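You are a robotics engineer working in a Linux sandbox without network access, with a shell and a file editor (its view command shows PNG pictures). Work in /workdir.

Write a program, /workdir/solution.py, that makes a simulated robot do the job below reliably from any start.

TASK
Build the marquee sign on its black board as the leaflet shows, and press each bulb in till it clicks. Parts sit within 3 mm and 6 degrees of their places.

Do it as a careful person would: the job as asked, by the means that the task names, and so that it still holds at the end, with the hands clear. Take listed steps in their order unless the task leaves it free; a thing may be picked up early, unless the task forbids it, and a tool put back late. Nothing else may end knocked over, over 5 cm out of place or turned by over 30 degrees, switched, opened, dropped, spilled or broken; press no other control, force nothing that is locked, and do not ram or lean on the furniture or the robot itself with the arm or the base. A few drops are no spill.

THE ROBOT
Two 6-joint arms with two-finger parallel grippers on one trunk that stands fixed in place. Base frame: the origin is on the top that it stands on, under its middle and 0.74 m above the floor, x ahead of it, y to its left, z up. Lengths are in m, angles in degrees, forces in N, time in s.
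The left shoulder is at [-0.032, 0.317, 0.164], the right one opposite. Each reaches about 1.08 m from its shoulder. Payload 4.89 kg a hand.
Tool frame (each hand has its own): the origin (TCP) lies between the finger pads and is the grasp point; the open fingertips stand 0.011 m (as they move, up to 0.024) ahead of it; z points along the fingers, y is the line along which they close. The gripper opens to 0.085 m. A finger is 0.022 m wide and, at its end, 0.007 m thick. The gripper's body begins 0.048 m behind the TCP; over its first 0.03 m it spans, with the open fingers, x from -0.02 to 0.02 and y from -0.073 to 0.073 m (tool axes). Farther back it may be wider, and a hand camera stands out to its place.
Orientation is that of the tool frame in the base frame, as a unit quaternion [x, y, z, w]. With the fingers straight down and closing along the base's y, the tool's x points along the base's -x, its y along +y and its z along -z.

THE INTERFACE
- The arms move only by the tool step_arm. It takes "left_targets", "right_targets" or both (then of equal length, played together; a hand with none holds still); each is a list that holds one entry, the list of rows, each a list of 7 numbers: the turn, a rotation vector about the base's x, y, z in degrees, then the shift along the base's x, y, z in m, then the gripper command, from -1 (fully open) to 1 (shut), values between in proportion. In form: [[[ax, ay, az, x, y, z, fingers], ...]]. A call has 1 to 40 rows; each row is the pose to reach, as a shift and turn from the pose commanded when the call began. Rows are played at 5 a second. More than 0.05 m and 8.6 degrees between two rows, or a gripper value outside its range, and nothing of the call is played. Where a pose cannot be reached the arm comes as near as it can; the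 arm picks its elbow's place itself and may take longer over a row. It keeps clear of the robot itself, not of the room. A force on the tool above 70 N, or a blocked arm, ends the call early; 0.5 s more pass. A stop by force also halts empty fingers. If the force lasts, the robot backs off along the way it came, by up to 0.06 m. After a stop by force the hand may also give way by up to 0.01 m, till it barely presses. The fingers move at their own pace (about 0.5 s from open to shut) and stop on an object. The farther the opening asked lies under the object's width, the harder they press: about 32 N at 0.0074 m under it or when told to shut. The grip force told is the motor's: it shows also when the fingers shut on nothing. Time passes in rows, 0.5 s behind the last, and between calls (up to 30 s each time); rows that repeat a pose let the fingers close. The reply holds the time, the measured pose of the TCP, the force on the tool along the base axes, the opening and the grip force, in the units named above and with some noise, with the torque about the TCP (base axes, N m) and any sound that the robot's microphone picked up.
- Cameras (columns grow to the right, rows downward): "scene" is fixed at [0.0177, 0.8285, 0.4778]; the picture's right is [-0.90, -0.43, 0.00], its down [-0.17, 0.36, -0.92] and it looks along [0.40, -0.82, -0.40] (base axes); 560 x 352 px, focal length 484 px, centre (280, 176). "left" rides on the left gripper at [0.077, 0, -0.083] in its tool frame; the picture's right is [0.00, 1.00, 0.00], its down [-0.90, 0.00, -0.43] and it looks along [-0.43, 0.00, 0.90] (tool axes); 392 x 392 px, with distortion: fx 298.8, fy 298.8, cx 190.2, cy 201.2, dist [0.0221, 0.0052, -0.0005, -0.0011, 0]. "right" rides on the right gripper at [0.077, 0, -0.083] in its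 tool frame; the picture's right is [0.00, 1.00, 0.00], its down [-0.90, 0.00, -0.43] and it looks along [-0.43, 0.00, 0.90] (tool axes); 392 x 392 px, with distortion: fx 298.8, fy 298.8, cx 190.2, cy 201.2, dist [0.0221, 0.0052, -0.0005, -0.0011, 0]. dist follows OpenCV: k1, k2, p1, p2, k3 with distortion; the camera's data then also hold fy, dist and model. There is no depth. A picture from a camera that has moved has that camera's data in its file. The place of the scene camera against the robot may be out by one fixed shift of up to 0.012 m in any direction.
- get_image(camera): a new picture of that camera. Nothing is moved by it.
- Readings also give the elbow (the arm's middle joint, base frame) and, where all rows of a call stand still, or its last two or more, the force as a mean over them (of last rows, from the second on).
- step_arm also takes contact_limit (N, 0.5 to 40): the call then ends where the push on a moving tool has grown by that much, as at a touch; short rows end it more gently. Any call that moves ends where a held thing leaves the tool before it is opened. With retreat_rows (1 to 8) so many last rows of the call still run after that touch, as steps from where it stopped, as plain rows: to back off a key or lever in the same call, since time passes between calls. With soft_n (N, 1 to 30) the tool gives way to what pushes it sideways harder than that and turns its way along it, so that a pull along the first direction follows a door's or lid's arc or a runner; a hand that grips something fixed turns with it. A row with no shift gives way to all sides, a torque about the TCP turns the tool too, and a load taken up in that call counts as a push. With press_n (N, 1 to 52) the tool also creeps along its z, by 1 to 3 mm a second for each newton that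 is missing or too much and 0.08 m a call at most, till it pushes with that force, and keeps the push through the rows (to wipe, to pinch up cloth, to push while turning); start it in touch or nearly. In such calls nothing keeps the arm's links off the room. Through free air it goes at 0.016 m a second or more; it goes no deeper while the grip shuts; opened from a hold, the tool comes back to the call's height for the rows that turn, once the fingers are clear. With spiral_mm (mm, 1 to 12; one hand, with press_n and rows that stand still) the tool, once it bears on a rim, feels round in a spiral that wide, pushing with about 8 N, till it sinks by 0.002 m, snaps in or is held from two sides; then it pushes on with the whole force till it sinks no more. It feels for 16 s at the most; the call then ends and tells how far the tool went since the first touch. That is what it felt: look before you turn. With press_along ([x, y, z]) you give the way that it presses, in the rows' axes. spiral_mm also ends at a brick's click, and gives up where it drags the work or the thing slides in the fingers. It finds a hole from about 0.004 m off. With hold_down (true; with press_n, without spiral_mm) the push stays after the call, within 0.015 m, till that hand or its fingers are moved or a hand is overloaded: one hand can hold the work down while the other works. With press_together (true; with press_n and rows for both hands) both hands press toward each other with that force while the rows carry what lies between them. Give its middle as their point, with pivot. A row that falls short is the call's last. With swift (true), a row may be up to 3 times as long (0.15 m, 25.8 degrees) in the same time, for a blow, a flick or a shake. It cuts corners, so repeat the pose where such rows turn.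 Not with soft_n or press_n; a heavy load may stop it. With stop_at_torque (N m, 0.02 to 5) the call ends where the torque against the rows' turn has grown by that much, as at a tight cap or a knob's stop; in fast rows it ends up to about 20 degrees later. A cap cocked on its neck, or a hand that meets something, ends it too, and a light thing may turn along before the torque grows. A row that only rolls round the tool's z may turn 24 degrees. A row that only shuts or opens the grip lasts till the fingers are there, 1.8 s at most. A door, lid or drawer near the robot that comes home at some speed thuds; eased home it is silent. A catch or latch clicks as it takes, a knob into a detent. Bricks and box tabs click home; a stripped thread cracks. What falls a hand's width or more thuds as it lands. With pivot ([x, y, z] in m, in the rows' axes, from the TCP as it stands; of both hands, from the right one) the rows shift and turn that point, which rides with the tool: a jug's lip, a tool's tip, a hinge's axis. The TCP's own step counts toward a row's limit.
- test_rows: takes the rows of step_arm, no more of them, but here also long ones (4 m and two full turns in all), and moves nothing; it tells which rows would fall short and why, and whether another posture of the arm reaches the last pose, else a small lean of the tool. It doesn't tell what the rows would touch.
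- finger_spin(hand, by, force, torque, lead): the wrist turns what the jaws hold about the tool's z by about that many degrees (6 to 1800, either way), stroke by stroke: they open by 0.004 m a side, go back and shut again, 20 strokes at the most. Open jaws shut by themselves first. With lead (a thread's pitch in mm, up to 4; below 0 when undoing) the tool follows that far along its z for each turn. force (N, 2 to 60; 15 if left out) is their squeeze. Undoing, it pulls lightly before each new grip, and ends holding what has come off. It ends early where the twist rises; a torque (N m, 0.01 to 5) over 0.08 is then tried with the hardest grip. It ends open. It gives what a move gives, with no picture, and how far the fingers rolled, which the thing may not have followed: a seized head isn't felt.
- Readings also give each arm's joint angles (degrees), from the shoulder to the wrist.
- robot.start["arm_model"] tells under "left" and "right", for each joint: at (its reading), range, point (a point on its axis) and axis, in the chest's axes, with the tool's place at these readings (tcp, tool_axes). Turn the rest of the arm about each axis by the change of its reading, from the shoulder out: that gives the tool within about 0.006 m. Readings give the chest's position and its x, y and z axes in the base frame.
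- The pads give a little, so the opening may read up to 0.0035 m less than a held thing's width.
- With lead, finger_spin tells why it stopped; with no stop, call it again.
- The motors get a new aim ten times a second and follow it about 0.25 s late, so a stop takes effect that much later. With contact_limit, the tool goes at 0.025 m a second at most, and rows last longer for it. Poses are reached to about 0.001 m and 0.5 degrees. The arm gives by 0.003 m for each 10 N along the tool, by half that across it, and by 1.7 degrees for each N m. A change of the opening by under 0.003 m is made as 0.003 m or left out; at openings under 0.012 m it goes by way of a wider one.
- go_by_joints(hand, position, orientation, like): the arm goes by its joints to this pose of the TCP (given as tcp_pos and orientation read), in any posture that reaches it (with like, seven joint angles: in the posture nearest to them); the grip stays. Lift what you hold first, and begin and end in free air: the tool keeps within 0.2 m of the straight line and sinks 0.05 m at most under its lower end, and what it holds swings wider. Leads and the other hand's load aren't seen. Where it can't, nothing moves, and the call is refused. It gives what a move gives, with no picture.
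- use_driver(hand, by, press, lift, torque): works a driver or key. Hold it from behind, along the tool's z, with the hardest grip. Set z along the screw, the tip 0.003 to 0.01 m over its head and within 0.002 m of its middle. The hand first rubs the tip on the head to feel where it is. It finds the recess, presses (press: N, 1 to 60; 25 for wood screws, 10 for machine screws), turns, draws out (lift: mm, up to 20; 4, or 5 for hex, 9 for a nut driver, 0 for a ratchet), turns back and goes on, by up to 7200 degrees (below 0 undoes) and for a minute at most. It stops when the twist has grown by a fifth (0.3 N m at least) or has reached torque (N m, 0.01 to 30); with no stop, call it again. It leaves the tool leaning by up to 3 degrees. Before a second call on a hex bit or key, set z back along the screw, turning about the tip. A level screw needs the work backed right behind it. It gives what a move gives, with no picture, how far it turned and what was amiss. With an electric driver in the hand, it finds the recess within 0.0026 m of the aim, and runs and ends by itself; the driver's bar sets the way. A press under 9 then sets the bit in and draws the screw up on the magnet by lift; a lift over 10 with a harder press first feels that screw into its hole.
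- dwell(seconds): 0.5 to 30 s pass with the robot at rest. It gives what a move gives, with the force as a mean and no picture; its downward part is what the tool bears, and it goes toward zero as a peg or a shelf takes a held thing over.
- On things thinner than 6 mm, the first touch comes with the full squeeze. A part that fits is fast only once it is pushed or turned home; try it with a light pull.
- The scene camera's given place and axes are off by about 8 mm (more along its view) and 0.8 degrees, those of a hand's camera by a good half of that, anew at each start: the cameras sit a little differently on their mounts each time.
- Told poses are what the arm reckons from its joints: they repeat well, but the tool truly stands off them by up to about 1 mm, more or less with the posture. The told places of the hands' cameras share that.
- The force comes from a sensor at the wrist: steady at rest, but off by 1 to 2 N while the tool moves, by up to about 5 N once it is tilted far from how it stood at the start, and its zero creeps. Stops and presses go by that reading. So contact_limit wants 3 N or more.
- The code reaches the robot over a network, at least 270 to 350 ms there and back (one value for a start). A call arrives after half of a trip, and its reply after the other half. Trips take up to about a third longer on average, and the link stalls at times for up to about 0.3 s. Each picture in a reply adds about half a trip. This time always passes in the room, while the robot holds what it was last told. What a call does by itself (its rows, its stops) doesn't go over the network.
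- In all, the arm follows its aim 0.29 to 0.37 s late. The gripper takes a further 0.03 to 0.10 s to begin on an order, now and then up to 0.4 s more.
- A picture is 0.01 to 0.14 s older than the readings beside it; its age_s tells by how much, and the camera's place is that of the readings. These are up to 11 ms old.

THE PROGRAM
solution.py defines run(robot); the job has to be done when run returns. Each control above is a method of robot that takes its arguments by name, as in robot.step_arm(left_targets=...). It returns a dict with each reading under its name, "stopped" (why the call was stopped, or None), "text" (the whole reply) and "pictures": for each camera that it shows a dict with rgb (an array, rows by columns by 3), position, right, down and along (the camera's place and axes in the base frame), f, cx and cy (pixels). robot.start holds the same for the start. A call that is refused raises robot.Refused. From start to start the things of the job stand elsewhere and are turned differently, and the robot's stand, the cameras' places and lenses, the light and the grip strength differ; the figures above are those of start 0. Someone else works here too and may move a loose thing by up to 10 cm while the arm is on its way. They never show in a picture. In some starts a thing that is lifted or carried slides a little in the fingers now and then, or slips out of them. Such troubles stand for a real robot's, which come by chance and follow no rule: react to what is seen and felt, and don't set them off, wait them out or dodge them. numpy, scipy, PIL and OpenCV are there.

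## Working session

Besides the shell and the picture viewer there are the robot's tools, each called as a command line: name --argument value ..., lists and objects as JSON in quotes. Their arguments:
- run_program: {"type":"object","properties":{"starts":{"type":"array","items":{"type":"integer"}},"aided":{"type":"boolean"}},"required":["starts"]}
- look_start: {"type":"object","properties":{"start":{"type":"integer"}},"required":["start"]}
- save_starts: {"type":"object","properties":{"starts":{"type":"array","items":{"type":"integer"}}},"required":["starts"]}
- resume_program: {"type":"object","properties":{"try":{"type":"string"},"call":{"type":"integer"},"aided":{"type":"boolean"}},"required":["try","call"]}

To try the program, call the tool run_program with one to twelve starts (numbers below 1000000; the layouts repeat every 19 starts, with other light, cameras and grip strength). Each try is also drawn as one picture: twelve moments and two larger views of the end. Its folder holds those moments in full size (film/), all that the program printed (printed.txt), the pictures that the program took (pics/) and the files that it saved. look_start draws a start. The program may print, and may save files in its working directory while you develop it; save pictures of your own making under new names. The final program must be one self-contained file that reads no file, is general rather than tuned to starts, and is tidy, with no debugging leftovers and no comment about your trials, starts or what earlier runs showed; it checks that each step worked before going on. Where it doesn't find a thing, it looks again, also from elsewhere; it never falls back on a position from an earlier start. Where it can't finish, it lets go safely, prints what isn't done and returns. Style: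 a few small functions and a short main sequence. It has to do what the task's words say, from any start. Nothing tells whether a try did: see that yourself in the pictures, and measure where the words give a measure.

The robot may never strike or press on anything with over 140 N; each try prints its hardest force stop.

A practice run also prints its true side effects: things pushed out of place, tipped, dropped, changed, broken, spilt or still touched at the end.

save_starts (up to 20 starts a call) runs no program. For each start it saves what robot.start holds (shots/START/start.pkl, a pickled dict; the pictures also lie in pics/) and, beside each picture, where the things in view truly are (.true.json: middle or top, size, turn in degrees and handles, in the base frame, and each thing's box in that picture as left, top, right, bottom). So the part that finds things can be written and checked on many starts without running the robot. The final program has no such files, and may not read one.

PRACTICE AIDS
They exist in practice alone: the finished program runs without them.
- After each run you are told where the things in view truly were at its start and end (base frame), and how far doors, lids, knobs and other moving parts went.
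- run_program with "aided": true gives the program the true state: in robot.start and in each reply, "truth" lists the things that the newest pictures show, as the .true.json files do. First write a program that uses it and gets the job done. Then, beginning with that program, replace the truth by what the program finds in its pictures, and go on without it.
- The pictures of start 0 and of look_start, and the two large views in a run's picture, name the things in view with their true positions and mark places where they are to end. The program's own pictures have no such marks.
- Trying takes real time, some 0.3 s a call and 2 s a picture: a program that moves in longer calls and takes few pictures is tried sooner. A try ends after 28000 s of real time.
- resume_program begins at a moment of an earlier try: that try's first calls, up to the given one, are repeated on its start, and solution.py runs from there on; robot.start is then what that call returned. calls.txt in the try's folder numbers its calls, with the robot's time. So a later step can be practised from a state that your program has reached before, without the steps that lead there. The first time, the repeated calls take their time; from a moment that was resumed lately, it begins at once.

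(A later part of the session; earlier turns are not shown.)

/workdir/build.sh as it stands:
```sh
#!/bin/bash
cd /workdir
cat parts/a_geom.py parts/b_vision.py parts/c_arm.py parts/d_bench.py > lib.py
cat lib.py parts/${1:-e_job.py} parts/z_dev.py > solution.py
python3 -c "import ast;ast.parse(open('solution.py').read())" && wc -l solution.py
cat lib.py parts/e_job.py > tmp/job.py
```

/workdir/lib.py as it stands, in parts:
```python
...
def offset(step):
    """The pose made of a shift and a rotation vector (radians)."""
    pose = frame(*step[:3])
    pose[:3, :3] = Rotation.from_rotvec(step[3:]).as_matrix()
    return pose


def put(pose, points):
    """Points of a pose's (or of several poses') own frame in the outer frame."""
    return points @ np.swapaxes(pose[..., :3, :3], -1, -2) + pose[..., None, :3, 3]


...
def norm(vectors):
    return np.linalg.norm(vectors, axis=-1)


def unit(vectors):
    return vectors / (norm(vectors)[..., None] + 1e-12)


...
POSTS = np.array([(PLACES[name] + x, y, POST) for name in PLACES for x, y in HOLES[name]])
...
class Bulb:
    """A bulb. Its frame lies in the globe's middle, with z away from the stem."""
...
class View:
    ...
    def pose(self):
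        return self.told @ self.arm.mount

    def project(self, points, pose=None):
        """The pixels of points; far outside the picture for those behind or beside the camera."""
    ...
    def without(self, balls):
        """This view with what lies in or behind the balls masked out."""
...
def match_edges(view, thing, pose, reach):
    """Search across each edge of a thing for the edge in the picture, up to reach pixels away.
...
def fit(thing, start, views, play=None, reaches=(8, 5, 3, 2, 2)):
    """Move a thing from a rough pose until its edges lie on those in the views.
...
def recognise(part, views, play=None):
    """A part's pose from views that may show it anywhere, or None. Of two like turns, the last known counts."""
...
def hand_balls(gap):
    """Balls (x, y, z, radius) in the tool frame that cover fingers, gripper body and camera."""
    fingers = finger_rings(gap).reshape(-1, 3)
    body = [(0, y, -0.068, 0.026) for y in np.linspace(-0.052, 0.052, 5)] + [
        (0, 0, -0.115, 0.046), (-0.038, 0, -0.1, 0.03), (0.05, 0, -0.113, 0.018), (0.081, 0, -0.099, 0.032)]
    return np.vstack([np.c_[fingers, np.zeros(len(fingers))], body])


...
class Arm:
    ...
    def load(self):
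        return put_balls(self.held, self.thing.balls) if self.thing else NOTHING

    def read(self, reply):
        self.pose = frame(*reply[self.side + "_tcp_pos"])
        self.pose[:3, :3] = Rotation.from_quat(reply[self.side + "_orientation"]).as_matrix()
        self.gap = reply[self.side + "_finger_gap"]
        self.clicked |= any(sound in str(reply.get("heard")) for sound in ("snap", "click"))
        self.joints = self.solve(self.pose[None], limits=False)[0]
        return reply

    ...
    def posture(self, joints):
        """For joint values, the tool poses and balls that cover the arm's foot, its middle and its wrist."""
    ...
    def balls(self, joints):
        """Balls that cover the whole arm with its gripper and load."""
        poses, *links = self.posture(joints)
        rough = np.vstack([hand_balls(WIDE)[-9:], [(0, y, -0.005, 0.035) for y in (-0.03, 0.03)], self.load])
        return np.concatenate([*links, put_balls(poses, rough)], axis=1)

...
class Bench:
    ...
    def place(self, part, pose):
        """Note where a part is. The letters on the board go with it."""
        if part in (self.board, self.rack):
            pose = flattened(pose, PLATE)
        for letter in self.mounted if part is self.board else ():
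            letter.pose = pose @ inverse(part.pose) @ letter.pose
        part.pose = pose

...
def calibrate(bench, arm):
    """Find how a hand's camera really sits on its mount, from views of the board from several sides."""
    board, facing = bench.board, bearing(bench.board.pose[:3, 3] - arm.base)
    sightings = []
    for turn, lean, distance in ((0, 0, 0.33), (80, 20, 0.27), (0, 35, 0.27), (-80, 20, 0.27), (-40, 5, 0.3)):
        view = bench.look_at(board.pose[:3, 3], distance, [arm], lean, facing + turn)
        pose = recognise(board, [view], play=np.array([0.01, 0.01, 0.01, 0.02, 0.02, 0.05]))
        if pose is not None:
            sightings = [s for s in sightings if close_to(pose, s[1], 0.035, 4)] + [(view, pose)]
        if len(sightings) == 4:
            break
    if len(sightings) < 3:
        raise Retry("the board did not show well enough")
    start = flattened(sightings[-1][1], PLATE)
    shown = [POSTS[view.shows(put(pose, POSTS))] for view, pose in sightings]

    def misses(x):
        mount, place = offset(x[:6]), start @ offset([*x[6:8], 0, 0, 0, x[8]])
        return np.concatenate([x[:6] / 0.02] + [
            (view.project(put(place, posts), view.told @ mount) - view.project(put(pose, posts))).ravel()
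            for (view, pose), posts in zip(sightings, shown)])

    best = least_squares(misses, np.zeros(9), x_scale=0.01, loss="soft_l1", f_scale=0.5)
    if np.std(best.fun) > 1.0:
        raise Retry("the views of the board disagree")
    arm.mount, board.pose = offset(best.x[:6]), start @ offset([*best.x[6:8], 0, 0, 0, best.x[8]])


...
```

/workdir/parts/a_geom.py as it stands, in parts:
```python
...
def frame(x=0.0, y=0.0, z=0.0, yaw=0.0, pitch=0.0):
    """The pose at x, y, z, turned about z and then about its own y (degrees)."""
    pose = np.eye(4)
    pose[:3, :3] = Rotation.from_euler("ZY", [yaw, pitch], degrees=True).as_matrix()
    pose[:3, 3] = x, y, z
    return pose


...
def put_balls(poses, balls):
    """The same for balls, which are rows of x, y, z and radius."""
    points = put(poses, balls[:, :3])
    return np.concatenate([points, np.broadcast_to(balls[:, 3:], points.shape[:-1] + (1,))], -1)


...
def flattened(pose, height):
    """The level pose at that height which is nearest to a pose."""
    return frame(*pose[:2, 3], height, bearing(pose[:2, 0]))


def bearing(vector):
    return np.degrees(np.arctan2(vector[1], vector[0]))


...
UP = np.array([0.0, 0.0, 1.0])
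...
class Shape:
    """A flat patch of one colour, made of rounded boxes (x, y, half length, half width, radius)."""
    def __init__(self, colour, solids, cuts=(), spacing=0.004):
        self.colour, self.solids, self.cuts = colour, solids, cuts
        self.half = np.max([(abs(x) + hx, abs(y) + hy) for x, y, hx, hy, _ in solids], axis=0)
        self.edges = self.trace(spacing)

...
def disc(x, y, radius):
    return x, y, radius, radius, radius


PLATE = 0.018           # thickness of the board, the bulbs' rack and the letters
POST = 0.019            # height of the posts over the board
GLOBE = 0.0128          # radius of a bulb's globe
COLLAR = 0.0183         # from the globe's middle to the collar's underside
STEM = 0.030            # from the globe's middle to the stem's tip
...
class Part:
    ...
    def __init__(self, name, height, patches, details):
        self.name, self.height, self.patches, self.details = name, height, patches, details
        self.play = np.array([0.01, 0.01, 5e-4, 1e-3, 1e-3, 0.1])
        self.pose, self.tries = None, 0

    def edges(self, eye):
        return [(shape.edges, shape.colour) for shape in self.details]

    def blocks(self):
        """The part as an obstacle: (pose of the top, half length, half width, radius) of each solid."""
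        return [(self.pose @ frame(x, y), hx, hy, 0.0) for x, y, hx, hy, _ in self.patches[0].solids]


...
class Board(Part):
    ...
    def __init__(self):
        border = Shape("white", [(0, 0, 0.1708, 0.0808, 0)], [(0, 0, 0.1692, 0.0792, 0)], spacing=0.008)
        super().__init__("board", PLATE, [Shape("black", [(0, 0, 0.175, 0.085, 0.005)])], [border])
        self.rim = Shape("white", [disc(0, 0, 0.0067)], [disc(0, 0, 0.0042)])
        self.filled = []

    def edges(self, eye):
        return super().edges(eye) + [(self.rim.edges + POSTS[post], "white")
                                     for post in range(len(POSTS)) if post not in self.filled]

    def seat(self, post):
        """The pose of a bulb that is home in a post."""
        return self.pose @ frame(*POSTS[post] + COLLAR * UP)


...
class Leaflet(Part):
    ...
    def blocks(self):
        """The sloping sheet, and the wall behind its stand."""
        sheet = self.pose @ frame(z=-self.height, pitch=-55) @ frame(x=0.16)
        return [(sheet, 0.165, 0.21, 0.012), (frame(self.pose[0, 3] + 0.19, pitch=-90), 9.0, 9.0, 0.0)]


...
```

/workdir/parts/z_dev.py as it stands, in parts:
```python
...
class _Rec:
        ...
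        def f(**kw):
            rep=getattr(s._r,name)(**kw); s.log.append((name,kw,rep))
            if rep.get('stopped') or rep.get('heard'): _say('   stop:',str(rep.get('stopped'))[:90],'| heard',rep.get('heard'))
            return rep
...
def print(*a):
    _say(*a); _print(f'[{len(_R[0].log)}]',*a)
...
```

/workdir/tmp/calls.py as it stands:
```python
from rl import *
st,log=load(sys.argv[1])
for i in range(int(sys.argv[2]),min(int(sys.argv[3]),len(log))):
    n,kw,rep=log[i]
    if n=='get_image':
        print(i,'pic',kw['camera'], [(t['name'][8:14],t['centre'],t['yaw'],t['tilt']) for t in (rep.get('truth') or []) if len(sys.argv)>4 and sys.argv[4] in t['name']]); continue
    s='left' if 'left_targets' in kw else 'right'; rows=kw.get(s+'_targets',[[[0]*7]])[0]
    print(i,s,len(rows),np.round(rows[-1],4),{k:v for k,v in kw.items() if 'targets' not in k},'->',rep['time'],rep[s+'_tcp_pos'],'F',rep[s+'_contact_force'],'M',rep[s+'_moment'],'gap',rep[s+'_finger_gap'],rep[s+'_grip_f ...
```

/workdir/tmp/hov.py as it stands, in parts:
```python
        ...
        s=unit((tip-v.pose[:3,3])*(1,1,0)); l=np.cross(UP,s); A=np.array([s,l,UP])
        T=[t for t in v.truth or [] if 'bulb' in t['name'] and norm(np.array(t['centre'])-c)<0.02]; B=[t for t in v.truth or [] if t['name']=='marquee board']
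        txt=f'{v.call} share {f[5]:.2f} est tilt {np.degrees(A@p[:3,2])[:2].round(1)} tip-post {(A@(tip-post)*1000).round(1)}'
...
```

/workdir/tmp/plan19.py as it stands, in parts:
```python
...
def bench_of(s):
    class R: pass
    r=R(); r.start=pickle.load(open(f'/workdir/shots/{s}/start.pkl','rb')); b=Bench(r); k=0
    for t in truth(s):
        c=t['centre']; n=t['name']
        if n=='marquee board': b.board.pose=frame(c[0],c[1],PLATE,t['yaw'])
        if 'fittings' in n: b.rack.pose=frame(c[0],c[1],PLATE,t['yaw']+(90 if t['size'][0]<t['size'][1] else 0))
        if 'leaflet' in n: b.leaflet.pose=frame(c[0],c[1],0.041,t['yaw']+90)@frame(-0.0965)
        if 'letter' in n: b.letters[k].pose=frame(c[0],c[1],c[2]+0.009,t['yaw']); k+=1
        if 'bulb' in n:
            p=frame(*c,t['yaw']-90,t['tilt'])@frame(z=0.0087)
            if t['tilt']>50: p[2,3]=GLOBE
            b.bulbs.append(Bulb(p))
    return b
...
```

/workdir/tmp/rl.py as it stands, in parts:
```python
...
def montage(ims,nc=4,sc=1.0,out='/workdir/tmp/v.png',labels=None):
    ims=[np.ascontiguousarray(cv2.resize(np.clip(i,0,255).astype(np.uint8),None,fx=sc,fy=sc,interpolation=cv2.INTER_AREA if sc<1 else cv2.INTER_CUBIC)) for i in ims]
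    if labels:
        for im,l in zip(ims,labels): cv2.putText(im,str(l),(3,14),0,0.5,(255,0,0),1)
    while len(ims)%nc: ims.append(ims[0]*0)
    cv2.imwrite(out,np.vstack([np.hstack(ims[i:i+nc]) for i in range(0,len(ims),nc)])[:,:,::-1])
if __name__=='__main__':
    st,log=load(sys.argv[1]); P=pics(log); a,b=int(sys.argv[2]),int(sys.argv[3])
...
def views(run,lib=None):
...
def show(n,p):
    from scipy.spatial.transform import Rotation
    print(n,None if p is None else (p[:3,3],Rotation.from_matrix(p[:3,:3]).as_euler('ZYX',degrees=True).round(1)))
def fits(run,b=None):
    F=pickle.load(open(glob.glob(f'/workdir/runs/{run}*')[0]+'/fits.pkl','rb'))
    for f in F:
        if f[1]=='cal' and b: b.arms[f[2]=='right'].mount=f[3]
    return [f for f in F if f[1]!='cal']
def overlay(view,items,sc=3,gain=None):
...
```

```bash
cd /workdir/tmp && cat > shape.py <<'E'
from rl import *
from lib import *
for run in ('008_start11','008_start0','005_start5'):
    b,V=views(run); F=fits(run,b)
    bd=[f[4] for f in F if f[2]=='board']
    if bd: b.board.pose=bd[0]
    M=[]
    for v in V:
        if v.call>32: break
        p=recognise(b.board,[v],play=np.array([0.01,0.01,0.01,0.02,0.02,0.05]))
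        if p is None: continue
        p=fit(b.board,p,[v],np.array([0.01,0.01,0.01,0.02,0.02,0.05]),(3,2,2)).pose
        pts,nor,pix,pl=match_edges(v,b.board,p,2); k=pl>0.6
        M.append((v,p,pts[k],nor[k],pix[k]))
    def shape(pts,s):
        q=pts.copy(); rim=pts[:,2]>0.01
        c=POSTS[norm(pts[:,None]-POSTS).argmin(1)]; d=(pts-c)*(1,1,0); r=norm(d)
        q[rim]+=(unit(d)*np.where(r>0.0055,s[0],s[1])[:,None])[rim]
        q[rim&(r<0.0055),2]+=s[7]
        q[~rim,2]+=s[2]
        ex=(np.abs(pts[:,0])-0.17)>(np.abs(pts[:,1])-0.08)
        outer=np.where(ex,np.abs(pts[:,0])>0.17,np.abs(pts[:,1])>0.08)
        q[~rim&ex,0]+=(np.sign(pts[:,0])*(s[3]+np.where(outer,s[5],-s[5])))[~rim&ex]
        q[~rim&~ex,1]+=(np.sign(pts[:,1])*(s[4]+np.where(outer,s[5],-s[5])))[~rim&~ex]
        return q
    def res(x):
        return np.concatenate([((v.project(put(p@offset(x[8+6*i:14+6*i]),shape(pts,x[:8])))-pix)*nor).sum(1) for i,(v,p,pts,nor,pix) in enumerate(M)]+[x[6:7]])
    r=least_squares(res,np.zeros(8+6*len(M)),x_scale=0.001,loss='soft_l1',f_scale=0.3)
    print(run,len(M),'outer r, inner r, border dz, hx, hy, halfwidth, -, inner dz',(r.x[:8]*1000).round(2),'rms',np.std(res(0*r.x)).round(3),np.std(r.fun).round(3))
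E
python3 shape.py
```

```text
008_start11 10 outer r, inner r, border dz, hx, hy, halfwidth, -, inner dz [ 0.39  0.07 -0.89  0.03  0.09  0.24 -0.   -0.7 ] rms 0.387 0.303
008_start0 9 outer r, inner r, border dz, hx, hy, halfwidth, -, inner dz [ 0.57 -0.14 -0.79  0.02  0.07  0.43 -0.   -0.47] rms 0.376 0.325Traceback (most recent call last):
  File "/workdir/tmp/shape.py", line 4, in <module>
    b,V=views(run); F=fits(run,b)
                      ~~~~^^^^^^^
  File "/workdir/tmp/rl.py", line 35, in fits
    F=pickle.load(open(glob.glob(f'/workdir/runs/{run}*')[0]+'/fits.pkl','rb'))
                  ~~~~^^^^^^^^^^^^^^^^^^^^^^^^^^^^^^^^^^^^^^^^^^^^^^^^^^^^^^^^
FileNotFoundError: [Errno 2] No such file or directory: '/workdir/runs/005_start5/fits.pkl'
```

```bash
cd /workdir/tmp && python3 calls.py 008_start11 191 217 bulb | cut -c1-330; python3 - <<'E'
from rl import *
from lib import *
b,V=views('008_start11'); F=fits('008_start11',b); byc={v.call:v for v in V}
ims=[]
for f in F:
    if f[1]=='take' and f[0] in (184,194,205):
        v=byc[f[0]-1]; u=Bulb(f[4]); show(f[0],f[4]); print(f[4][:3,3]-0.0087*f[4][:3,2])
        im=overlay(v,[(u,f[4])],5); x,y=(v.project(f[4][None,:3,3])[0]*5).astype(int); ims.append(im[y-300:y+200,x-250:x+250])
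montage(ims,3)
E
```

```text
191 pic right [('lb', [0.236, -0.142, 0.011], -66.0, 82), ('lb', [0.397, 0.164, 0.046], -32.0, 0), ('lb', [0.398, 0.02, 0.046], -93.0, 0), ('lb', [0.323, 0.096, 0.046], -31.0, 1), ('lb', [0.377, 0.097, 0.046], -30.0, 0), ('lb', [0.303, 0.164, 0.046], -17.0, 0), ('lb', [0.275, -0.176, 0.011], 84.0, 82), ('lb', [0.513, -0.249, 0.0
192 right 9 [-11.9795 -22.4783  25.5299  -0.0301   0.0234  -0.0521   0.1153] {} -> 511.1 [0.4624, -0.1475, 0.0731] F [0.6, 0.7, 0.2] M [-0.11, 0.08, 0.0] gap 0.0381 0.1  
193 pic right [('lb', [0.236, -0.142, 0.011], -66.0, 82), ('lb', [0.397, 0.164, 0.046], -32.0, 0), ('lb', [0.398, 0.02, 0.046], -93.0, 0), ('lb', [0.323, 0.096, 0.046], -31.0, 1), ('lb', [0.377, 0.097, 0.046], -30.0, 0), ('lb', [0.303, 0.164, 0.046], -17.0, 0), ('lb', [0.275, -0.176, 0.011], 84.0, 82), ('lb', [0.513, -0.249, 0.0
194 right 18 [-0.3249 -0.0024  0.4375  0.      0.0002 -0.0458  0.1153] {'contact_limit': 5} -> 516.3 [0.4628, -0.1471, 0.0267] F [0.3, -0.5, 0.2] M [0.05, 0.04, 0.03] gap 0.0381 0.0  
195 right 4 [0. 0. 0. 0. 0. 0. 1.] {} -> 518.3 [0.4628, -0.1471, 0.0267] F [0.0, -0.3, 0.2] M [0.02, 0.02, 0.02] gap 0.0252 43.9  
196 right 2 [0.   0.   0.   0.   0.   0.03 1.  ] {} -> 519.6 [0.4622, -0.1473, 0.0565] F [0.2, -0.1, 0.2] M [0.02, 0.05, 0.0] gap 0.0252 44.1  
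197 right 7 [  0.8792  -0.1895 -16.3214  -0.0588  -0.1043   0.0293   1.    ] {} -> 522.8 [0.404, -0.2517, 0.0858] F [0.1, 0.2, -0.4] M [-0.03, 0.02, 0.01] gap 0.0252 43.5  
198 right 17 [-0.3469 -0.2988 -0.3325 -0.0006  0.0001 -0.043   1.    ] {'contact_limit': 4} -> 527.2 [0.4035, -0.2516, 0.044] F [0.7, 0.1, 0.8] M [-0.02, 0.08, 0.01] gap 0.0252 44.1 stopped in row 17 (right hand): the force on the tool changed by as much as was asked; the commanded pose now lies on the row's line, as far along a
199 right 4 [0.     0.     0.     0.     0.     0.     0.1718] {} -> 529.2 [0.4035, -0.2516, 0.044] F [0.6, 0.1, 0.4] M [0.0, 0.09, 0.01] gap 0.0357 0.0  
200 right 2 [ 0.      0.      0.     -0.0001  0.0002  0.035   0.1718] {} -> 530.5 [0.4034, -0.2515, 0.0788] F [0.1, 0.5, -0.2] M [-0.09, 0.03, -0.01] gap 0.0357 0.1  
201 right 9 [ 18.7273  18.3445 -29.4096   0.0218  -0.0324   0.0622  -1.    ] {} -> 534.9 [0.4253, -0.2835, 0.1414] F [-0.1, 0.4, -0.4] M [-0.01, 0.02, 0.0] gap 0.0851 0.1  
202 pic right [('lb', [0.236, -0.142, 0.011], -66.0, 82), ('lb', [0.397, 0.164, 0.046], -32.0, 0), ('lb', [0.398, 0.02, 0.046], -93.0, 0), ('lb', [0.323, 0.096, 0.046], -31.0, 1), ('lb', [0.377, 0.097, 0.046], -30.0, 0), ('lb', [0.303, 0.164, 0.046], -17.0, 0), ('lb', [0.275, -0.176, 0.011], 84.0, 82), ('lb', [0.513, -0.249, 0.0
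203 right 9 [14.6385 16.3023 28.2881  0.0212  0.0081 -0.0669  0.1153] {} -> 539.9 [0.4465, -0.2759, 0.0747] F [-0.4, 1.0, 0.3] M [-0.07, 0.0, 0.08] gap 0.0381 0.1  
204 pic right [('lb', [0.236, -0.142, 0.011], -66.0, 82), ('lb', [0.397, 0.164, 0.046], -32.0, 0), ('lb', [0.398, 0.02, 0.046], -93.0, 0), ('lb', [0.323, 0.096, 0.046], -31.0, 1), ('lb', [0.377, 0.097, 0.046], -30.0, 0), ('lb', [0.303, 0.164, 0.046], -17.0, 0), ('lb', [0.275, -0.176, 0.011], 84.0, 82), ('lb', [0.513, -0.249, 0.0
205 right 18 [ 0.0588 -0.3075  0.7893 -0.0284  0.0172 -0.0327  0.1153] {'contact_limit': 5} -> 545.1 [0.418, -0.2584, 0.0417] F [-0.8, 1.6, 2.3] M [-0.05, 0.06, 0.15] gap 0.0381 0.0  
206 right 4 [0. 0. 0. 0. 0. 0. 1.] {} -> 547.1 [0.4187, -0.2583, 0.0424] F [1.1, 2.1, 2.3] M [0.02, 0.05, 0.08] gap 0.0248 43.8  
207 right 2 [0.   0.   0.   0.   0.   0.03 1.  ] {} -> 548.4 [0.4177, -0.2588, 0.0713] F [0.1, 1.6, -0.8] M [-0.11, 0.15, 0.15] gap 0.0248 43.6  
208 right 19 [-20.522  -80.383   26.0946  -0.1293   0.2792   0.0449   1.    ] {} -> 553.4 [0.2883, 0.0208, 0.1163] F [0.6, -0.3, 0.1] M [0.04, 0.05, 0.04] gap 0.0248 43.7  
209 pic right [('lb', [0.236, -0.142, 0.011], -66.0, 82), ('lb', [0.397, 0.164, 0.046], -32.0, 0), ('lb', [0.398, 0.02, 0.046], -93.0, 0), ('lb', [0.323, 0.096, 0.046], -31.0, 1), ('lb', [0.377, 0.097, 0.046], -30.0, 0), ('lb', [0.303, 0.164, 0.046], -17.0, 0), ('lb', [0.275, -0.176, 0.011], 84.0, 82), ('lb', [0.513, -0.249, 0.0
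210 right 12 [-2.6778  1.6503  0.3412  0.0032 -0.0004 -0.0299  1.    ] {'contact_limit': 6} -> 557.4 [0.2916, 0.0204, 0.0862] F [0.9, -0.1, -0.2] M [0.02, 0.07, 0.03] gap 0.0248 44.1  
211 pic right [('lb', [0.236, -0.142, 0.011], -66.0, 82), ('lb', [0.397, 0.164, 0.046], -32.0, 0), ('lb', [0.398, 0.02, 0.046], -93.0, 0), ('lb', [0.323, 0.096, 0.046], -31.0, 1), ('lb', [0.377, 0.097, 0.046], -30.0, 0), ('lb', [0.303, 0.164, 0.046], -17.0, 0), ('lb', [0.275, -0.176, 0.011], 84.0, 82), ('lb', [0.513, -0.249, 0.0
212 right 13 [-0.7442  5.4645 -0.0473 -0.      0.0002  0.0016  1.    ] {'contact_limit': 6} -> 561.5 [0.2919, 0.0202, 0.0883] F [1.0, 0.0, 0.2] M [-0.01, 0.11, 0.01] gap 0.0248 43.6  
213 pic right [('lb', [0.236, -0.142, 0.011], -66.0, 82), ('lb', [0.397, 0.164, 0.046], -32.0, 0), ('lb', [0.398, 0.02, 0.046], -93.0, 0), ('lb', [0.323, 0.096, 0.046], -31.0, 1), ('lb', [0.377, 0.097, 0.046], -30.0, 0), ('lb', [0.303, 0.164, 0.046], -17.0, 0), ('lb', [0.275, -0.176, 0.011], 84.0, 82), ('lb', [0.513, -0.249, 0.0
214 right 7 [-0.0798  0.6902 -0.0797 -0.0001  0.0004 -0.0149  1.    ] {'contact_limit': 4} -> 564.0 [0.2922, 0.0206, 0.0802] F [0.5, 0.2, 0.7] M [-0.02, 0.0, 0.0] gap 0.0248 43.7 stopped in row 5 (right hand): the force on the tool changed by as much as was asked; the commanded pose now lies on the row's line, as far along as th
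215 right 13 [0. 0. 0. 0. 0. 0. 1.] {'press_n': 30, 'press_along': [0, 0, -1], 'spiral_mm': 4} -> 581.5 [0.2903, 0.0192, 0.0761] F [-6.0, 5.0, 6.9] M [0.23, 0.29, 0.04] gap 0.0234 43.4  
216 right 3 [0.   0.   0.   0.   0.   0.04 1.  ] {} -> 583.1 [0.2929, 0.0169, 0.1139] F [1.1, -0.2, -0.5] M [0.02, 0.09, -0.01] gap 0.0234 44.3  
184 (array([ 0.2959, -0.408 ,  0.0126]), array([120.1,  82. , -11.2]))
[ 0.3016 -0.4145  0.0114]
194 (array([ 0.4682, -0.149 ,  0.0118]), array([-19.8,  81.8,  -6.2]))
[ 0.4599 -0.1469  0.0105]
205 (array([ 0.4093, -0.2538,  0.0285]), array([-39.8,  81.9,  -9.5]))
[ 0.4018 -0.2495  0.0273]
```

View /workdir/tmp/v.png

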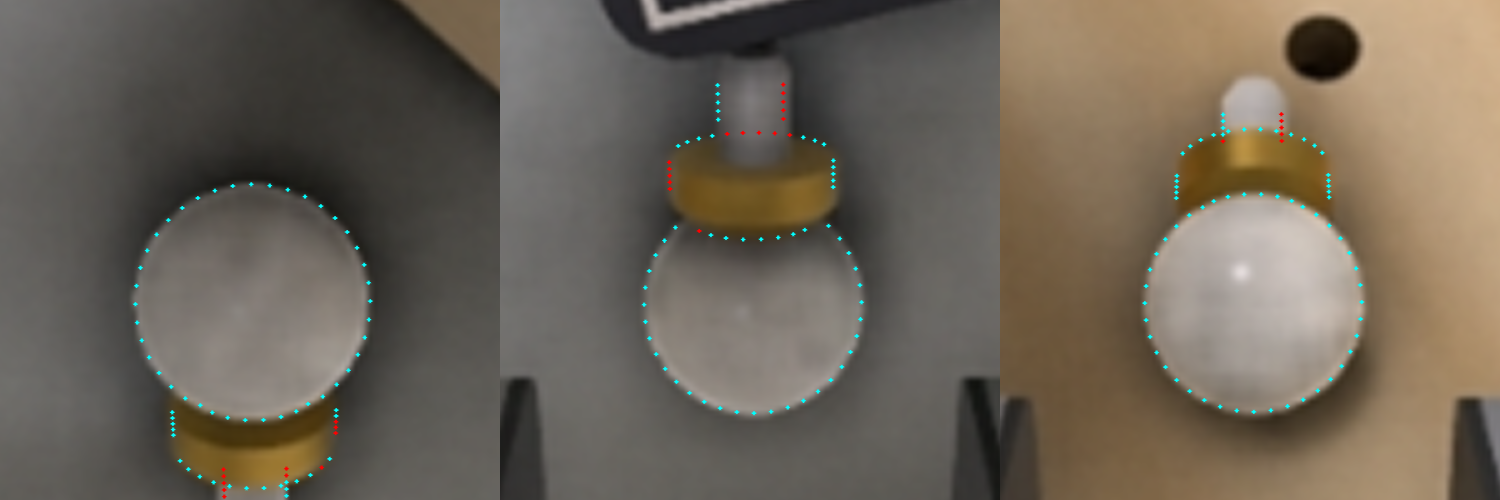

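```bash
cd /workdir && python3 - <<'E'
import re
p='parts/a_geom.py'; s=open(p).read()
s=s.replace('''PLATE = 0.018           # thickness of the board, the bulbs' rack and the letters
POST = 0.019            # height of the posts over the board
GLOBE = 0.0128          # radius of a bulb's globe
COLLAR = 0.0183 ''','''BOARD = 0.017           # thickness of the board
PLATE = 0.018           # thickness of the letters and of the bulbs' rack
POST = 0.020            # height of the posts over the board
GLOBE = 0.0128          # radius of a bulb's globe
COLLAR = 0.018  ''')
s=s.replace('''        border = Shape("white", [(0, 0, 0.1708, 0.0808, 0)], [(0, 0, 0.1692, 0.0792, 0)], spacing=0.008)
        super().__init__("board", PLATE, [Shape("black", [(0, 0, 0.175, 0.085, 0.005)])], [border])
        self.rim = Shape("white", [disc(0, 0, 0.0067)], [disc(0, 0, 0.0042)])
''','''        border = Shape("white", [(0, 0, 0.171, 0.081, 0)], [(0, 0, 0.169, 0.079, 0)], spacing=0.008)
        super().__init__("board", BOARD, [Shape("black", [(0, 0, 0.175, 0.085, 0.005)])], [border])
        self.rim = Shape("white", [disc(0, 0, 0.007)], [disc(0, 0, 0.0042)]).edges
        self.rim[norm(self.rim) < 0.005] -= 0.0006 * UP       # the bore's mouth is bevelled
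''')
s=s.replace("(self.rim.edges + POSTS[post]","(self.rim + POSTS[post]")
open(p,'w').write(s)
p='parts/d_bench.py'; s=open(p).read()
s=s.replace("pose = flattened(pose, PLATE)\n        for letter","pose = flattened(pose, part.height)\n        for letter")
s=s.replace("start = flattened(sightings[-1][1], PLATE)","start = flattened(sightings[-1][1], BOARD)")
open(p,'w').write(s)
E
./build.sh; cd tmp; cat > recal.py <<'E'
from rl import *
from lib import *
import lib
def recal(run,verbose=True):
    b,V=views(run); F=pickle.load(open(glob.glob(f'/workdir/runs/{run}*')[0]+'/fits.pkl','rb'))
    st,log=load(run); T=[t for v in V for t in v.truth or [] if t['name']=='marquee board'][0]
    for f in F:
        if f[1]=='cal':
            a=b.arms[f[2]=='right']; vs=[v for v in V if v.arm is a and v.call<f[0]][-4:]
            b.board.pose=frame(*T['centre'][:2],BOARD,T['yaw']); it=iter(vs); b.look_at=lambda *a,**k:next(it)
            calibrate(b,a)
            if verbose: show(a.side+' old',f[3]); show(a.side+' new',a.mount); print('   board',b.board.pose[:3,3],bearing(b.board.pose[:2,0]).round(2),'true',T['centre'],T['yaw'])
    return b,V,[f for f in F if f[1]!='cal']
if __name__=='__main__':
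  for run in sys.argv[1:]:
    b,V,F=recal(run); byc={v.call:v for v in V}
    for k,f in enumerate(F):
        if f[1]=='bring' and f[2]=='bulb':
            v=byc[f[0]-1]; u=Bulb(f[3]); u.upright=False
            s=unit((f[4][:3,3]-v.pose[:3,3])*(1,1,0)); l=np.cross(UP,s); A=np.array([s,l,UP])
            st=f[3].copy(); st[:3,0]=unit(s-(s@st[:3,2])*st[:3,2]); st[:3,1]=np.cross(st[:3,2],st[:3,0])
            m=fit(u,st,[v],np.array([0.002,0.002,0.002,0.1,0.1,1e-4]),(16,10,6,3,2)); p=m.pose
            b0=flattened(F[k+1][3],BOARD); tip=p[:3,3]-STEM*p[:3,2]; post=norm(put(b0,POSTS)-tip).argmin(); b.board.filled=list(range(post)); b.board.pose=b0
            hiding=[put_balls(p,u.balls)]+[put_balls(b.board.seat(q),Bulb.balls[:2]) for q in b.board.filled]
            bm=fit(b.board,b0,[v.without(np.vstack(hiding))],np.array([0.002,0.002,0.002,0.005,0.005,0.01]),(6,4,3,2))
            c=p[:3,3]-0.0086*p[:3,2]; P=put(bm.pose,POSTS)[post]
            T=[t for t in v.truth or [] if 'bulb' in t['name'] and norm(np.array(t['centre'])-c)<0.02]; B=[t for t in v.truth or [] if t['name']=='marquee board']
            txt=f'{v.call} sh {m.share:.2f} {bm.share:.2f} tilt {np.degrees(A@p[:3,2])[:2].round(1)} tip-post {(A@(tip-P)*1000).round(1)}'
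            if T: txt+=f' | true tilt {T[0]["tilt"]} c err {(A@(c-T[0]["centre"])*1000).round(1)}'
            if B: txt+=f' post err {(A@(P-put(frame(*B[0]["centre"][:2],BOARD,B[0]["yaw"]),POSTS)[post])*1000).round(1)}'
            print(txt)
E
python3 recal.py 008_start11 008_start0
```

```text
1190 solution.py
right old (array([ 0.0015, -0.0013, -0.0107]), array([ 0.1, -0.5, -0.1]))
right new (array([ 0.0014, -0.0016, -0.0101]), array([ 0. , -0.5, -0.1]))
   board [0.3495 0.0205 0.017 ] -89.9 true [0.35, 0.02, 0.019] -90.0Traceback (most recent call last):
  File "/workdir/tmp/recal.py", line 16, in <module>
    b,V,F=recal(run); byc={v.call:v for v in V}
          ~~~~~^^^^^
  File "/workdir/tmp/recal.py", line 11, in recal
    calibrate(b,a)
    ~~~~~~~~~^^^^^
  File "/workdir/lib.py", line 842, in calibrate
    view = bench.look_at(board.pose[:3, 3], distance, [arm], lean, facing + turn)
  File "/workdir/tmp/recal.py", line 10, in <lambda>
    b.board.pose=frame(*T['centre'][:2],BOARD,T['yaw']); it=iter(vs); b.look_at=lambda *a,**k:next(it)
                                                                                              ~~~~^^^^
StopIteration
```

```bash
cd /workdir/tmp && sed -i 's/vs=\[v for v in V if v.arm is a and v.call<f\[0\]\]\[-4:\]/vs=[v for v in V[3:] if v.arm is a and v.call<f[0]]; print([v.call for v in vs])/' recal.py && python3 recal.py 008_start11 008_start0; head -12 ../runs/008_start11/trace.txt
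```

```text
[10, 12, 14, 16, 18]
right old (array([ 0.0015, -0.0013, -0.0107]), array([ 0.1, -0.5, -0.1]))
right new (array([ 0.0014, -0.0016, -0.0101]), array([ 0. , -0.5, -0.1]))
   board [0.3495 0.0205 0.017 ] -89.9 true [0.35, 0.02, 0.019] -90.0
[21, 23, 25, 27, 29]
left old (array([ 0.0016, -0.0029,  0.0073]), array([-0.6, -0.2, -0.3]))
left new (array([ 0.0015, -0.0034,  0.008 ]), array([-0.7, -0.2, -0.4]))
   board [0.3499 0.0201 0.017 ] -89.35 true [0.35, 0.02, 0.019] -90.0
98 sh 0.95 0.74 tilt [ 0.6 -0.3] tip-post [-0.7  0.7 36.9] | true tilt 1 c err [ 0.2  1.1 -1.1] post err [-0.3  1.  -0.5]
100 sh 0.93 0.74 tilt [1.3 0. ] tip-post [-1.4 -0.2  6.7] | true tilt 1 c err [-0.2  0.1 -0.3] post err [-0.4  0.8 -0.4]
113 sh 0.91 0.88 tilt [0.5 0.3] tip-post [-1.2  0.2 36.8] | true tilt 0 c err [0.2 0.4 0. ] post err [-0.6  1.  -0.2]
115 sh 0.75 0.86 tilt [1.6 0.3] tip-post [-2.  -0.   7.2] | true tilt 1 c err [ 0.1  1.  -0.6] post err [-0.6  0.9 -0.2]
128 sh 0.95 0.66 tilt [1.7 0.1] tip-post [ 0.2  1.  37.7] | true tilt 0 c err [-0.2  0.5 -0.3] post err [-0.4  0.8 -0.4]
130 sh 0.99 0.66 tilt [1.6 0.1] tip-post [-1.   0.2  6.2] | true tilt 0 c err [ 0.1  1.1 -0.5] post err [-0.6  0.8 -0. ]
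143 sh 0.89 0.78 tilt [ 1.7 -0.4] tip-post [ 0.2  0.8 36.4] | true tilt 0 c err [ 1.   0.4 -0.6] post err [-0.3  0.8 -0.4]
145 sh 0.70 0.78 tilt [2.2 0.2] tip-post [-1.   0.3  6.4] | true tilt 1 c err [ 1.3  0.5 -1.2] post err [-0.3  1.  -0. ]
158 sh 0.80 0.82 tilt [-1.2  0.6] tip-post [ 1.3 -0.4 37.2] | true tilt 1 c err [ 0.5  0.6 -0.5] post err [ 0.2  0.5 -0. ]
160 sh 0.53 0.78 tilt [ 2.2 -0.3] tip-post [-2.3  0.5  6.3] | true tilt 3 c err [-0.  -0.   0.8] post err [0.2 0.3 0.1]
173 sh 0.81 0.88 tilt [-2.4  0.5] tip-post [ 1.5 -0.2 36.8] | true tilt 0 c err [ 0.4 -0.3  0.2] post err [0.  0.1 0. ]
175 sh 0.88 0.86 tilt [ 1.5 -0.1] tip-post [-1.5  0.1  6.6] | true tilt 3 c err [0.3 0.5 0.1] post err [0.2 0.4 0.2]
209 sh 0.93 0.80 tilt [-0.4 -2.8] tip-post [-3.9  2.5 37.5] | true tilt 3 c err [-0.3  1.  -0.5] post err [-0.7  0.5 -0.4]
211 sh 0.78 0.83 tilt [-3.4 -0.6] tip-post [1.6 0.3 6.7] | true tilt 0 c err [ 0.9  0.8 -0.1] post err [-0.9  0.7 -0.1]
213 sh 0.85 0.84 tilt [0.9 0.2] tip-post [-1.5 -0.5  7.8] | true tilt 5 c err [ 1.8  0.5 -1.2] post err [-0.5  0.8 -0.3]
[10, 12, 14, 16]
right old (array([-0.007 ,  0.0012, -0.0037]), array([-0.4, -0.2,  0.2]))
right new (array([-0.0069,  0.0006, -0.0031]), array([-0.3, -0.2,  0.1]))
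   board [ 0.2788 -0.03    0.017 ] -122.48 true [0.279, -0.029, 0.019] -123.0
[19, 21, 23, 25]
left old (array([ 0.0005,  0.0051, -0.0082]), array([-0. ,  0. , -0.5]))
left new (array([ 0.0004,  0.0044, -0.0076]), array([-0. ,  0. , -0.6]))
   board [ 0.2783 -0.0288  0.017 ] -122.56 true [0.279, -0.029, 0.019] -123.0
88 sh 0.92 0.81 tilt [0.1 0.1] tip-post [-1.1  1.  37.1] | true tilt 1 c err [ 1.3 -0.7 -0.7] post err [-0.9 -0.7 -0.1]
90 sh 0.94 0.76 tilt [0.2 0.8] tip-post [-1.6 -0.1  6.9] | true tilt 1 c err [-0.5 -1.  -0.1] post err [-1.  -0.7 -0.4]
103 sh 0.81 0.89 tilt [2.4 1.2] tip-post [-1.4 -0.2 36.6] | true tilt 0 c err [ 1.2 -0.3 -1.4] post err [-1.1 -0.7 -0.4]
105 sh 0.83 0.77 tilt [0.1 0.7] tip-post [-1.9 -0.2  7. ] | true tilt 1 c err [-0.5 -0.3  0.3] post err [-1.3 -0.6 -0.1]
[8] find board [0.3501 0.0209 0.018 ] [-89.9   0.    0. ]
[8] find leaflet [0.533 0.027 0.041] [-3.  0.  0.]
[19] cal right [ 0.0015 -0.0013 -0.0107] [ 0.1 -0.5 -0.1] board [0.3496 0.0205 0.018 ] [-90.   0.   0.]
[30] cal left [ 0.0016 -0.0029  0.0073] [-0.6 -0.2 -0.3] board [0.35   0.0201 0.018 ] [-89.4   0.    0. ]
[30] find leaflet [0.527 0.027 0.041] [0. 0. 0.]
[30] find rack [ 0.3502 -0.2839  0.018 ] [0.1 0.  0. ]
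[30] find orange letter [0.427  0.2761 0.0327] [-90.5   2.1  -1.5]
[30] find purple letter [0.2204 0.3472 0.027 ] [-171.1    0.3   -0.3]
[30] find green letter [0.4009 0.4283 0.0271] [41.5 -1.6 -0. ]
[32]    track orange letter share 0.82 n 218 moved [-0.9 -1.3 -3.6] [-1.5 -1.6  0.1]
[32] take orange letter left ease 0.0059 w 0.0250 sp 0.012 at [0.4261 0.2748 0.0291] [-90.4   0.6   0.1] known 11
[34]    take orange letter share 0.75 n 174 moved [-0.1  0.1  0.6] [-0.6  0.2 -0. ]
```

```bash
cd /workdir/tmp && python3 - <<'E'
from rl import *
from lib import *
st,log=load('008_start11')
print(st['arm_model']['right']['point'][0],st['chest position'])
for i in (182,184):
    print(log[i][2]['text'][:900]); print()
import re
for run in ('008_start11','008_start0','007_start0','006_start0','005_start5','005_start0'):
    st,log=load(run)
    for i,(n,kw,rep) in enumerate(log):
        if n=='step_arm':
            s='left' if 'left_targets' in kw else 'right'
            if 'short' in rep['text'] or rep[s+'_joint angles'][3]>148: print(run,i,s,rep[s+'_joint angles'],'SHORT' if 'short' in rep['text'] else '')
E
for s in 0 3 5 11 14; do python3 -c "
import pickle;s=pickle.load(open('/workdir/shots/$s/start.pkl','rb'));print(s['arm_model']['right']['point'][0],s['arm_model']['left']['point'][0],s['chest position'])"; done
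```

```text
[0.06, -0.42, 0.0] [-0.0001, -0.0, 0.1639]
time: 483.3
left_tcp_pos: [0.5085, 0.4812, 0.3291]
left_orientation: [-0.218, 0.976, 0.0, 0.002]
left_contact_force: [-0.5, 0.1, -0.5]
left_mean force: [-0.4, 0.21, -0.3]
left_moment: [-0.01, -0.06, -0.01]
left_finger_gap: 0.0851
left_grip_force: 0.0
left_joint angles: [-25.0, -8.2, 0.0, 100.2, 92.2, 90.0, 0.2]
left_elbow: [0.0082, 0.388, 0.5851]
right_tcp_pos: [0.3093, -0.4262, 0.0731]
right_orientation: [0.418, 0.908, 0.011, 0.006]
right_contact_force: [0.7, 0.8, 0.6]
right_mean force: [0.59, 0.62, 0.39]
right_moment: [-0.13, 0.11, 0.02]
right_finger_gap: 0.0308
right_grip_force: 0.1
right_joint angles: [-35.5, -32.3, 0.0, 154.5, 122.7, 88.6, 13.8]
right_elbow: [-0.121, -0.2831, 0.5232]
right joints allow a turn about the tool's z of: [160.0, -190.0]
chest position: [-0.0001, -0.0, 0.1639]
chest axes: [[1.0, 0.0, 0.0], [0.0, 1.0, 0.0], [0.0, 0.0, 1.0]]

time: 488.3
left_tcp_pos: [0.5084, 0.4812, 0.3291]
left_orientation: [-0.218, 0.976, 0.0, 0.002]
left_contact_force: [-0.4, 0.1, -0.2]
left_moment: [-0.02, -0.05, -0.01]
left_finger_gap: 0.0851
left_grip_force: 0.0
left_joint angles: [-25.0, -8.2, 0.0, 100.2, 92.2, 90.0, 0.2]
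left_elbow: [0.0082, 0.388, 0.5851]
right_tcp_pos: [0.3104, -0.4256, 0.0323]
right_orientation: [0.413, 0.911, 0.011, 0.006]
right_contact_force: [0.9, 0.2, 0.9]
right_moment: [-0.03, 0.13, 0.04]
right_finger_gap: 0.0308
right_grip_force: 0.1
right_joint angles: [-35.2, -23.1, 0.0, 159.0, 136.3, 88.6, 13.7]
right_elbow: [-0.0721, -0.3181, 0.5552]
right hand out of reach, approached as far as the arm can: row 17 (row 17: the arm would meet the robot's body; short by 0.003 m and 0.0 degrees)
right joints allow a turn about the tool's z of: [160.0, -180.0]
chest position: [-0.0001, -0.0, 0.1639]
chest axes: [[1.0, 0.0,

008_start11 66 left [-54.8, -33.5, 0.0, 150.4, 114.8, 64.1, 84.8] 
008_start11 93 right [37.5, -5.9, 0.0, 153.6, 142.2, 124.8, 99.3] 
008_start11 94 right [37.2, -6.2, 0.0, 153.8, 142.5, 124.4, 98.9] 
008_start11 95 right [37.6, -13.0, 0.0, 151.6, 133.6, 124.8, 99.1] 
008_start11 107 right [25.3, -13.0, 0.0, 152.9, 142.9, 124.7, 84.3] 
008_start11 109 right [20.1, -2.1, 0.0, 157.5, 162.3, 124.8, 78.0] 
008_start11 110 right [20.1, -2.1, 0.0, 157.5, 162.3, 124.9, 78.0] 
008_start11 111 right [20.1, -11.0, 0.0, 155.3, 151.2, 124.8, 78.0] 
008_start11 122 right [34.3, -11.7, 0.0, 155.2, 154.1, 123.3, 70.9] 
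008_start11 124 right [28.8, 0.9, 0.0, 158.7, 174.0, 122.3, 64.6] 
008_start11 125 right [28.9, 0.9, 0.0, 158.7, 173.9, 122.3, 64.6] 
008_start11 126 right [28.8, -8.4, 0.0, 156.7, 162.7, 122.3, 64.5] 
008_start11 137 right [39.9, -8.6, 0.0, 157.0, 167.9, 119.8, 54.4] 
008_start11 139 right [34.5, 6.2, 0.0, 159.0, 187.4, 117.9, 48.7] 
008_start11 140 right [34.5, 6.2, 0.0, 159.0, 187.4, 117.9, 48.7] 
008_start11 141 right [34.5, -4.0, 0.0, 157.3, 175.5, 117.9, 48.8] 
008_start11 152 right [-41.0, -14.9, 0.0, 150.3, 128.3, 55.6, -103.2] 
008_start11 154 right [-35.6, -3.4, 0.0, 152.2, 144.3, 55.2, -97.2] 
008_start11 155 right [-35.7, -3.5, 0.0, 152.2, 144.3, 55.2, -97.3] 
008_start11 156 right [-35.6, -10.4, 0.0, 149.9, 135.1, 55.2, -97.3] 
008_start11 169 right [-38.5, -15.9, 0.0, 149.8, 100.8, 78.1, -162.2] 
008_start11 170 right [-38.2, -15.5, 0.0, 149.5, 100.7, 78.3, -161.7] 
008_start11 182 right [-35.5, -32.3, 0.0, 154.5, 122.7, 88.6, 13.8] 
008_start11 184 right [-35.2, -23.1, 0.0, 159.0, 136.3, 88.6, 13.7] SHORT
008_start11 185 right [-35.4, -32.2, 0.0, 154.5, 122.7, 88.6, 13.5] 
008_start0 82 right [16.5, -17.4, 0.0, 148.5, 114.1, 121.2, 120.8] 
008_start0 84 right [10.9, -13.3, 0.0, 155.1, 127.9, 122.5, 113.9] 
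008_start0 85 right [10.9, -13.3, 0.0, 155.1, 127.8, 122.5, 113.9] 
008_start0 86 right [10.9, -20.1, 0.0, 152.3, 118.3, 122.5, 113.9] 
008_start0 97 right [33.0, -16.2, 0.0, 148.4, 117.8, 121.7, 116.3] 
008_start0 99 right [28.2, -10.8, 0.0, 154.4, 131.5, 123.6, 111.0] 
008_start0 100 right [28.2, -10.8, 0.0, 154.4, 131.5, 123.7, 111.1] 
008_start0 101 right [28.2, -17.5, 0.0, 151.8, 122.1, 123.6, 111.0] 
007_start0 66 left [-12.1, -22.9, 0.0, 151.1, 144.4, 69.9, 130.4] 
[0.06, -0.42, 0.0] [0.06, 0.42, 0.0] [-0.0, 0.0, 0.1641]
[0.06, -0.42, 0.0] [0.06, 0.42, 0.0] [0.0001, -0.0001, 0.164]
[0.06, -0.42, 0.0] [0.06, 0.42, 0.0] [-0.0, -0.0001, 0.164]
[0.06, -0.42, 0.0] [0.06, 0.42, 0.0] [-0.0001, -0.0, 0.1639]
[0.06, -0.42, 0.0] [0.06, 0.42, 0.0] [-0.0002, 0.0001, 0.164]
```

```bash
cd /workdir/tmp && cat > own.py <<'E'
from rl import *
from lib import *
out=[]
for run in sys.argv[1:]:
    st,log=load(run)
    class R: pass
    r=R(); r.start=st; b=Bench(r)
    for i,(n,kw,rep) in enumerate(log):
        if n=='step_arm':
            a=b.arms['right_targets' in kw]; a.read(rep)
            _,foot,mid,wr=a.posture(a.joints[None]); hand=put_balls(a.pose[None],hand_balls(a.gap))
            def rb(x,y):
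                d=norm(x[0,:,None,:3]-y[0,None,:,:3])-x[0,:,None,3]-y[0,None,:,3]; k=np.unravel_index(d.argmin(),d.shape); return round(d.min(),4),tuple(int(q) for q in k)
            out.append((min(rb(wr,foot)[0],rb(hand,foot)[0]),run,i,rb(wr,foot),rb(hand,foot),rb(hand,mid)[0],np.degrees(a.joints).round(),'SHORT' if 'short' in rep['text'] else ''))
out.sort(key=lambda o:o[0])
for o in out[:14]+[o for o in out[14:] if o[-1]]: print(*[str(x).replace('np.float64','') for x in o[1:]])
E
python3 own.py 008_start11 008_start0 007_start0
```

```text
008_start11 184 ((0.0325), (0, 4)) ((0.0386), (168, 8)) 0.1199 [-35. -23. 159.  90.   1.  14.] SHORT
008_start11 182 ((0.0608), (0, 4)) ((0.0335), (168, 8)) 0.1199 [-35. -32. 154.  90.   1.  14.] 
008_start11 185 ((0.0608), (0, 4)) ((0.0336), (168, 8)) 0.1199 [-35. -32. 154.  90.   1.  13.] 
008_start11 139 ((0.0367), (5, 10)) ((0.166), (160, 2)) 0.0759 [ 34.   6. 159.  68. -28.  49.] 
008_start11 140 ((0.0368), (5, 10)) ((0.166), (160, 2)) 0.0759 [ 35.   6. 159.  68. -28.  49.] 
008_start11 124 ((0.0385), (5, 10)) ((0.1396), (160, 2)) 0.0689 [ 29.   1. 159.  76. -32.  65.] 
008_start11 125 ((0.0385), (5, 10)) ((0.1395), (160, 2)) 0.0689 [ 29.   1. 159.  76. -32.  65.] 
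008_start11 109 ((0.0451), (5, 11)) ((0.1245), (160, 2)) 0.0651 [ 20.  -2. 157.  83. -35.  78.] 
008_start11 110 ((0.0451), (5, 11)) ((0.1246), (160, 2)) 0.065 [ 20.  -2. 157.  83. -35.  78.] 
008_start11 141 ((0.0468), (5, 11)) ((0.1593), (168, 7)) 0.0757 [ 35.  -4. 157.  68. -28.  49.] 
008_start11 171 ((0.0954), (12, 8)) ((0.048), (151, 7)) 0.134 [ -38.  -20.  147.  123.   12. -162.] 
008_start11 137 ((0.0481), (5, 11)) ((0.1528), (160, 3)) 0.0729 [ 40.  -9. 157.  70. -30.  54.] 
008_start11 126 ((0.0497), (5, 11)) ((0.1401), (160, 3)) 0.0689 [ 29.  -8. 157.  76. -32.  65.] 
008_start11 169 ((0.0917), (12, 8)) ((0.0547), (166, 8)) 0.134 [ -38.  -16.  150.  123.   12. -162.] 
```

```bash
cd /workdir/tmp && cat > plot.py <<'E'
from plan19 import *
def draw(b,marks=(),sc=1500):
    im=np.full((int(0.62*sc),int(0.75*sc),3),230,np.uint8)
    P=lambda p:(int((0.2-p[1])*sc),int((0.64-p[0])*sc))
    for part,c in ((b.board,(40,40,40)),(b.rack,(200,160,110))):
        for e in put(part.pose,part.patches[0].edges[:,0]): cv2.circle(im,P(e),2,c,-1)
    if b.leaflet.pose is not None:
        pose,hx,hy,r=b.leaflet.blocks()[0]; cv2.polylines(im,[np.array([P(q) for q in put(pose,np.array([(-hx,-hy,0),(-hx,hy,0),(hx,hy,0),(hx,-hy,0)]))])],True,(0,0,255),1)
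    cv2.circle(im,P((0.06,-0.42)),int(0.078*sc),(0,0,255),1)
    for u in b.bulbs:
        col=(255,0,0) if u in marks else (0,120,0) if u.upright else (0,0,0)
        for ball in put_balls(u.pose,u.balls[:1] if u.upright else u.balls): cv2.circle(im,P(ball),int(ball[3]*sc),col,1)
    return im
if __name__=='__main__':
    ims=[]
    for s,xy in ((5,[(0.4845,-0.2635)]),(10,[(0.4872,-0.1677),(0.2919,-0.1294),(0.3605,-0.1233)])):
        b=bench_of(s); ims.append(draw(b,[u for u in b.bulbs if min(norm(u.pose[:2,3]-q) for q in xy)<0.003],1000))
    montage(ims,2)
E
sed -i 's/b.board.pose=frame(c\[0\],c\[1\],PLATE/b.board.pose=frame(c[0],c[1],BOARD/' plan19.py; python3 plot.py
```

```text
(no output)
```

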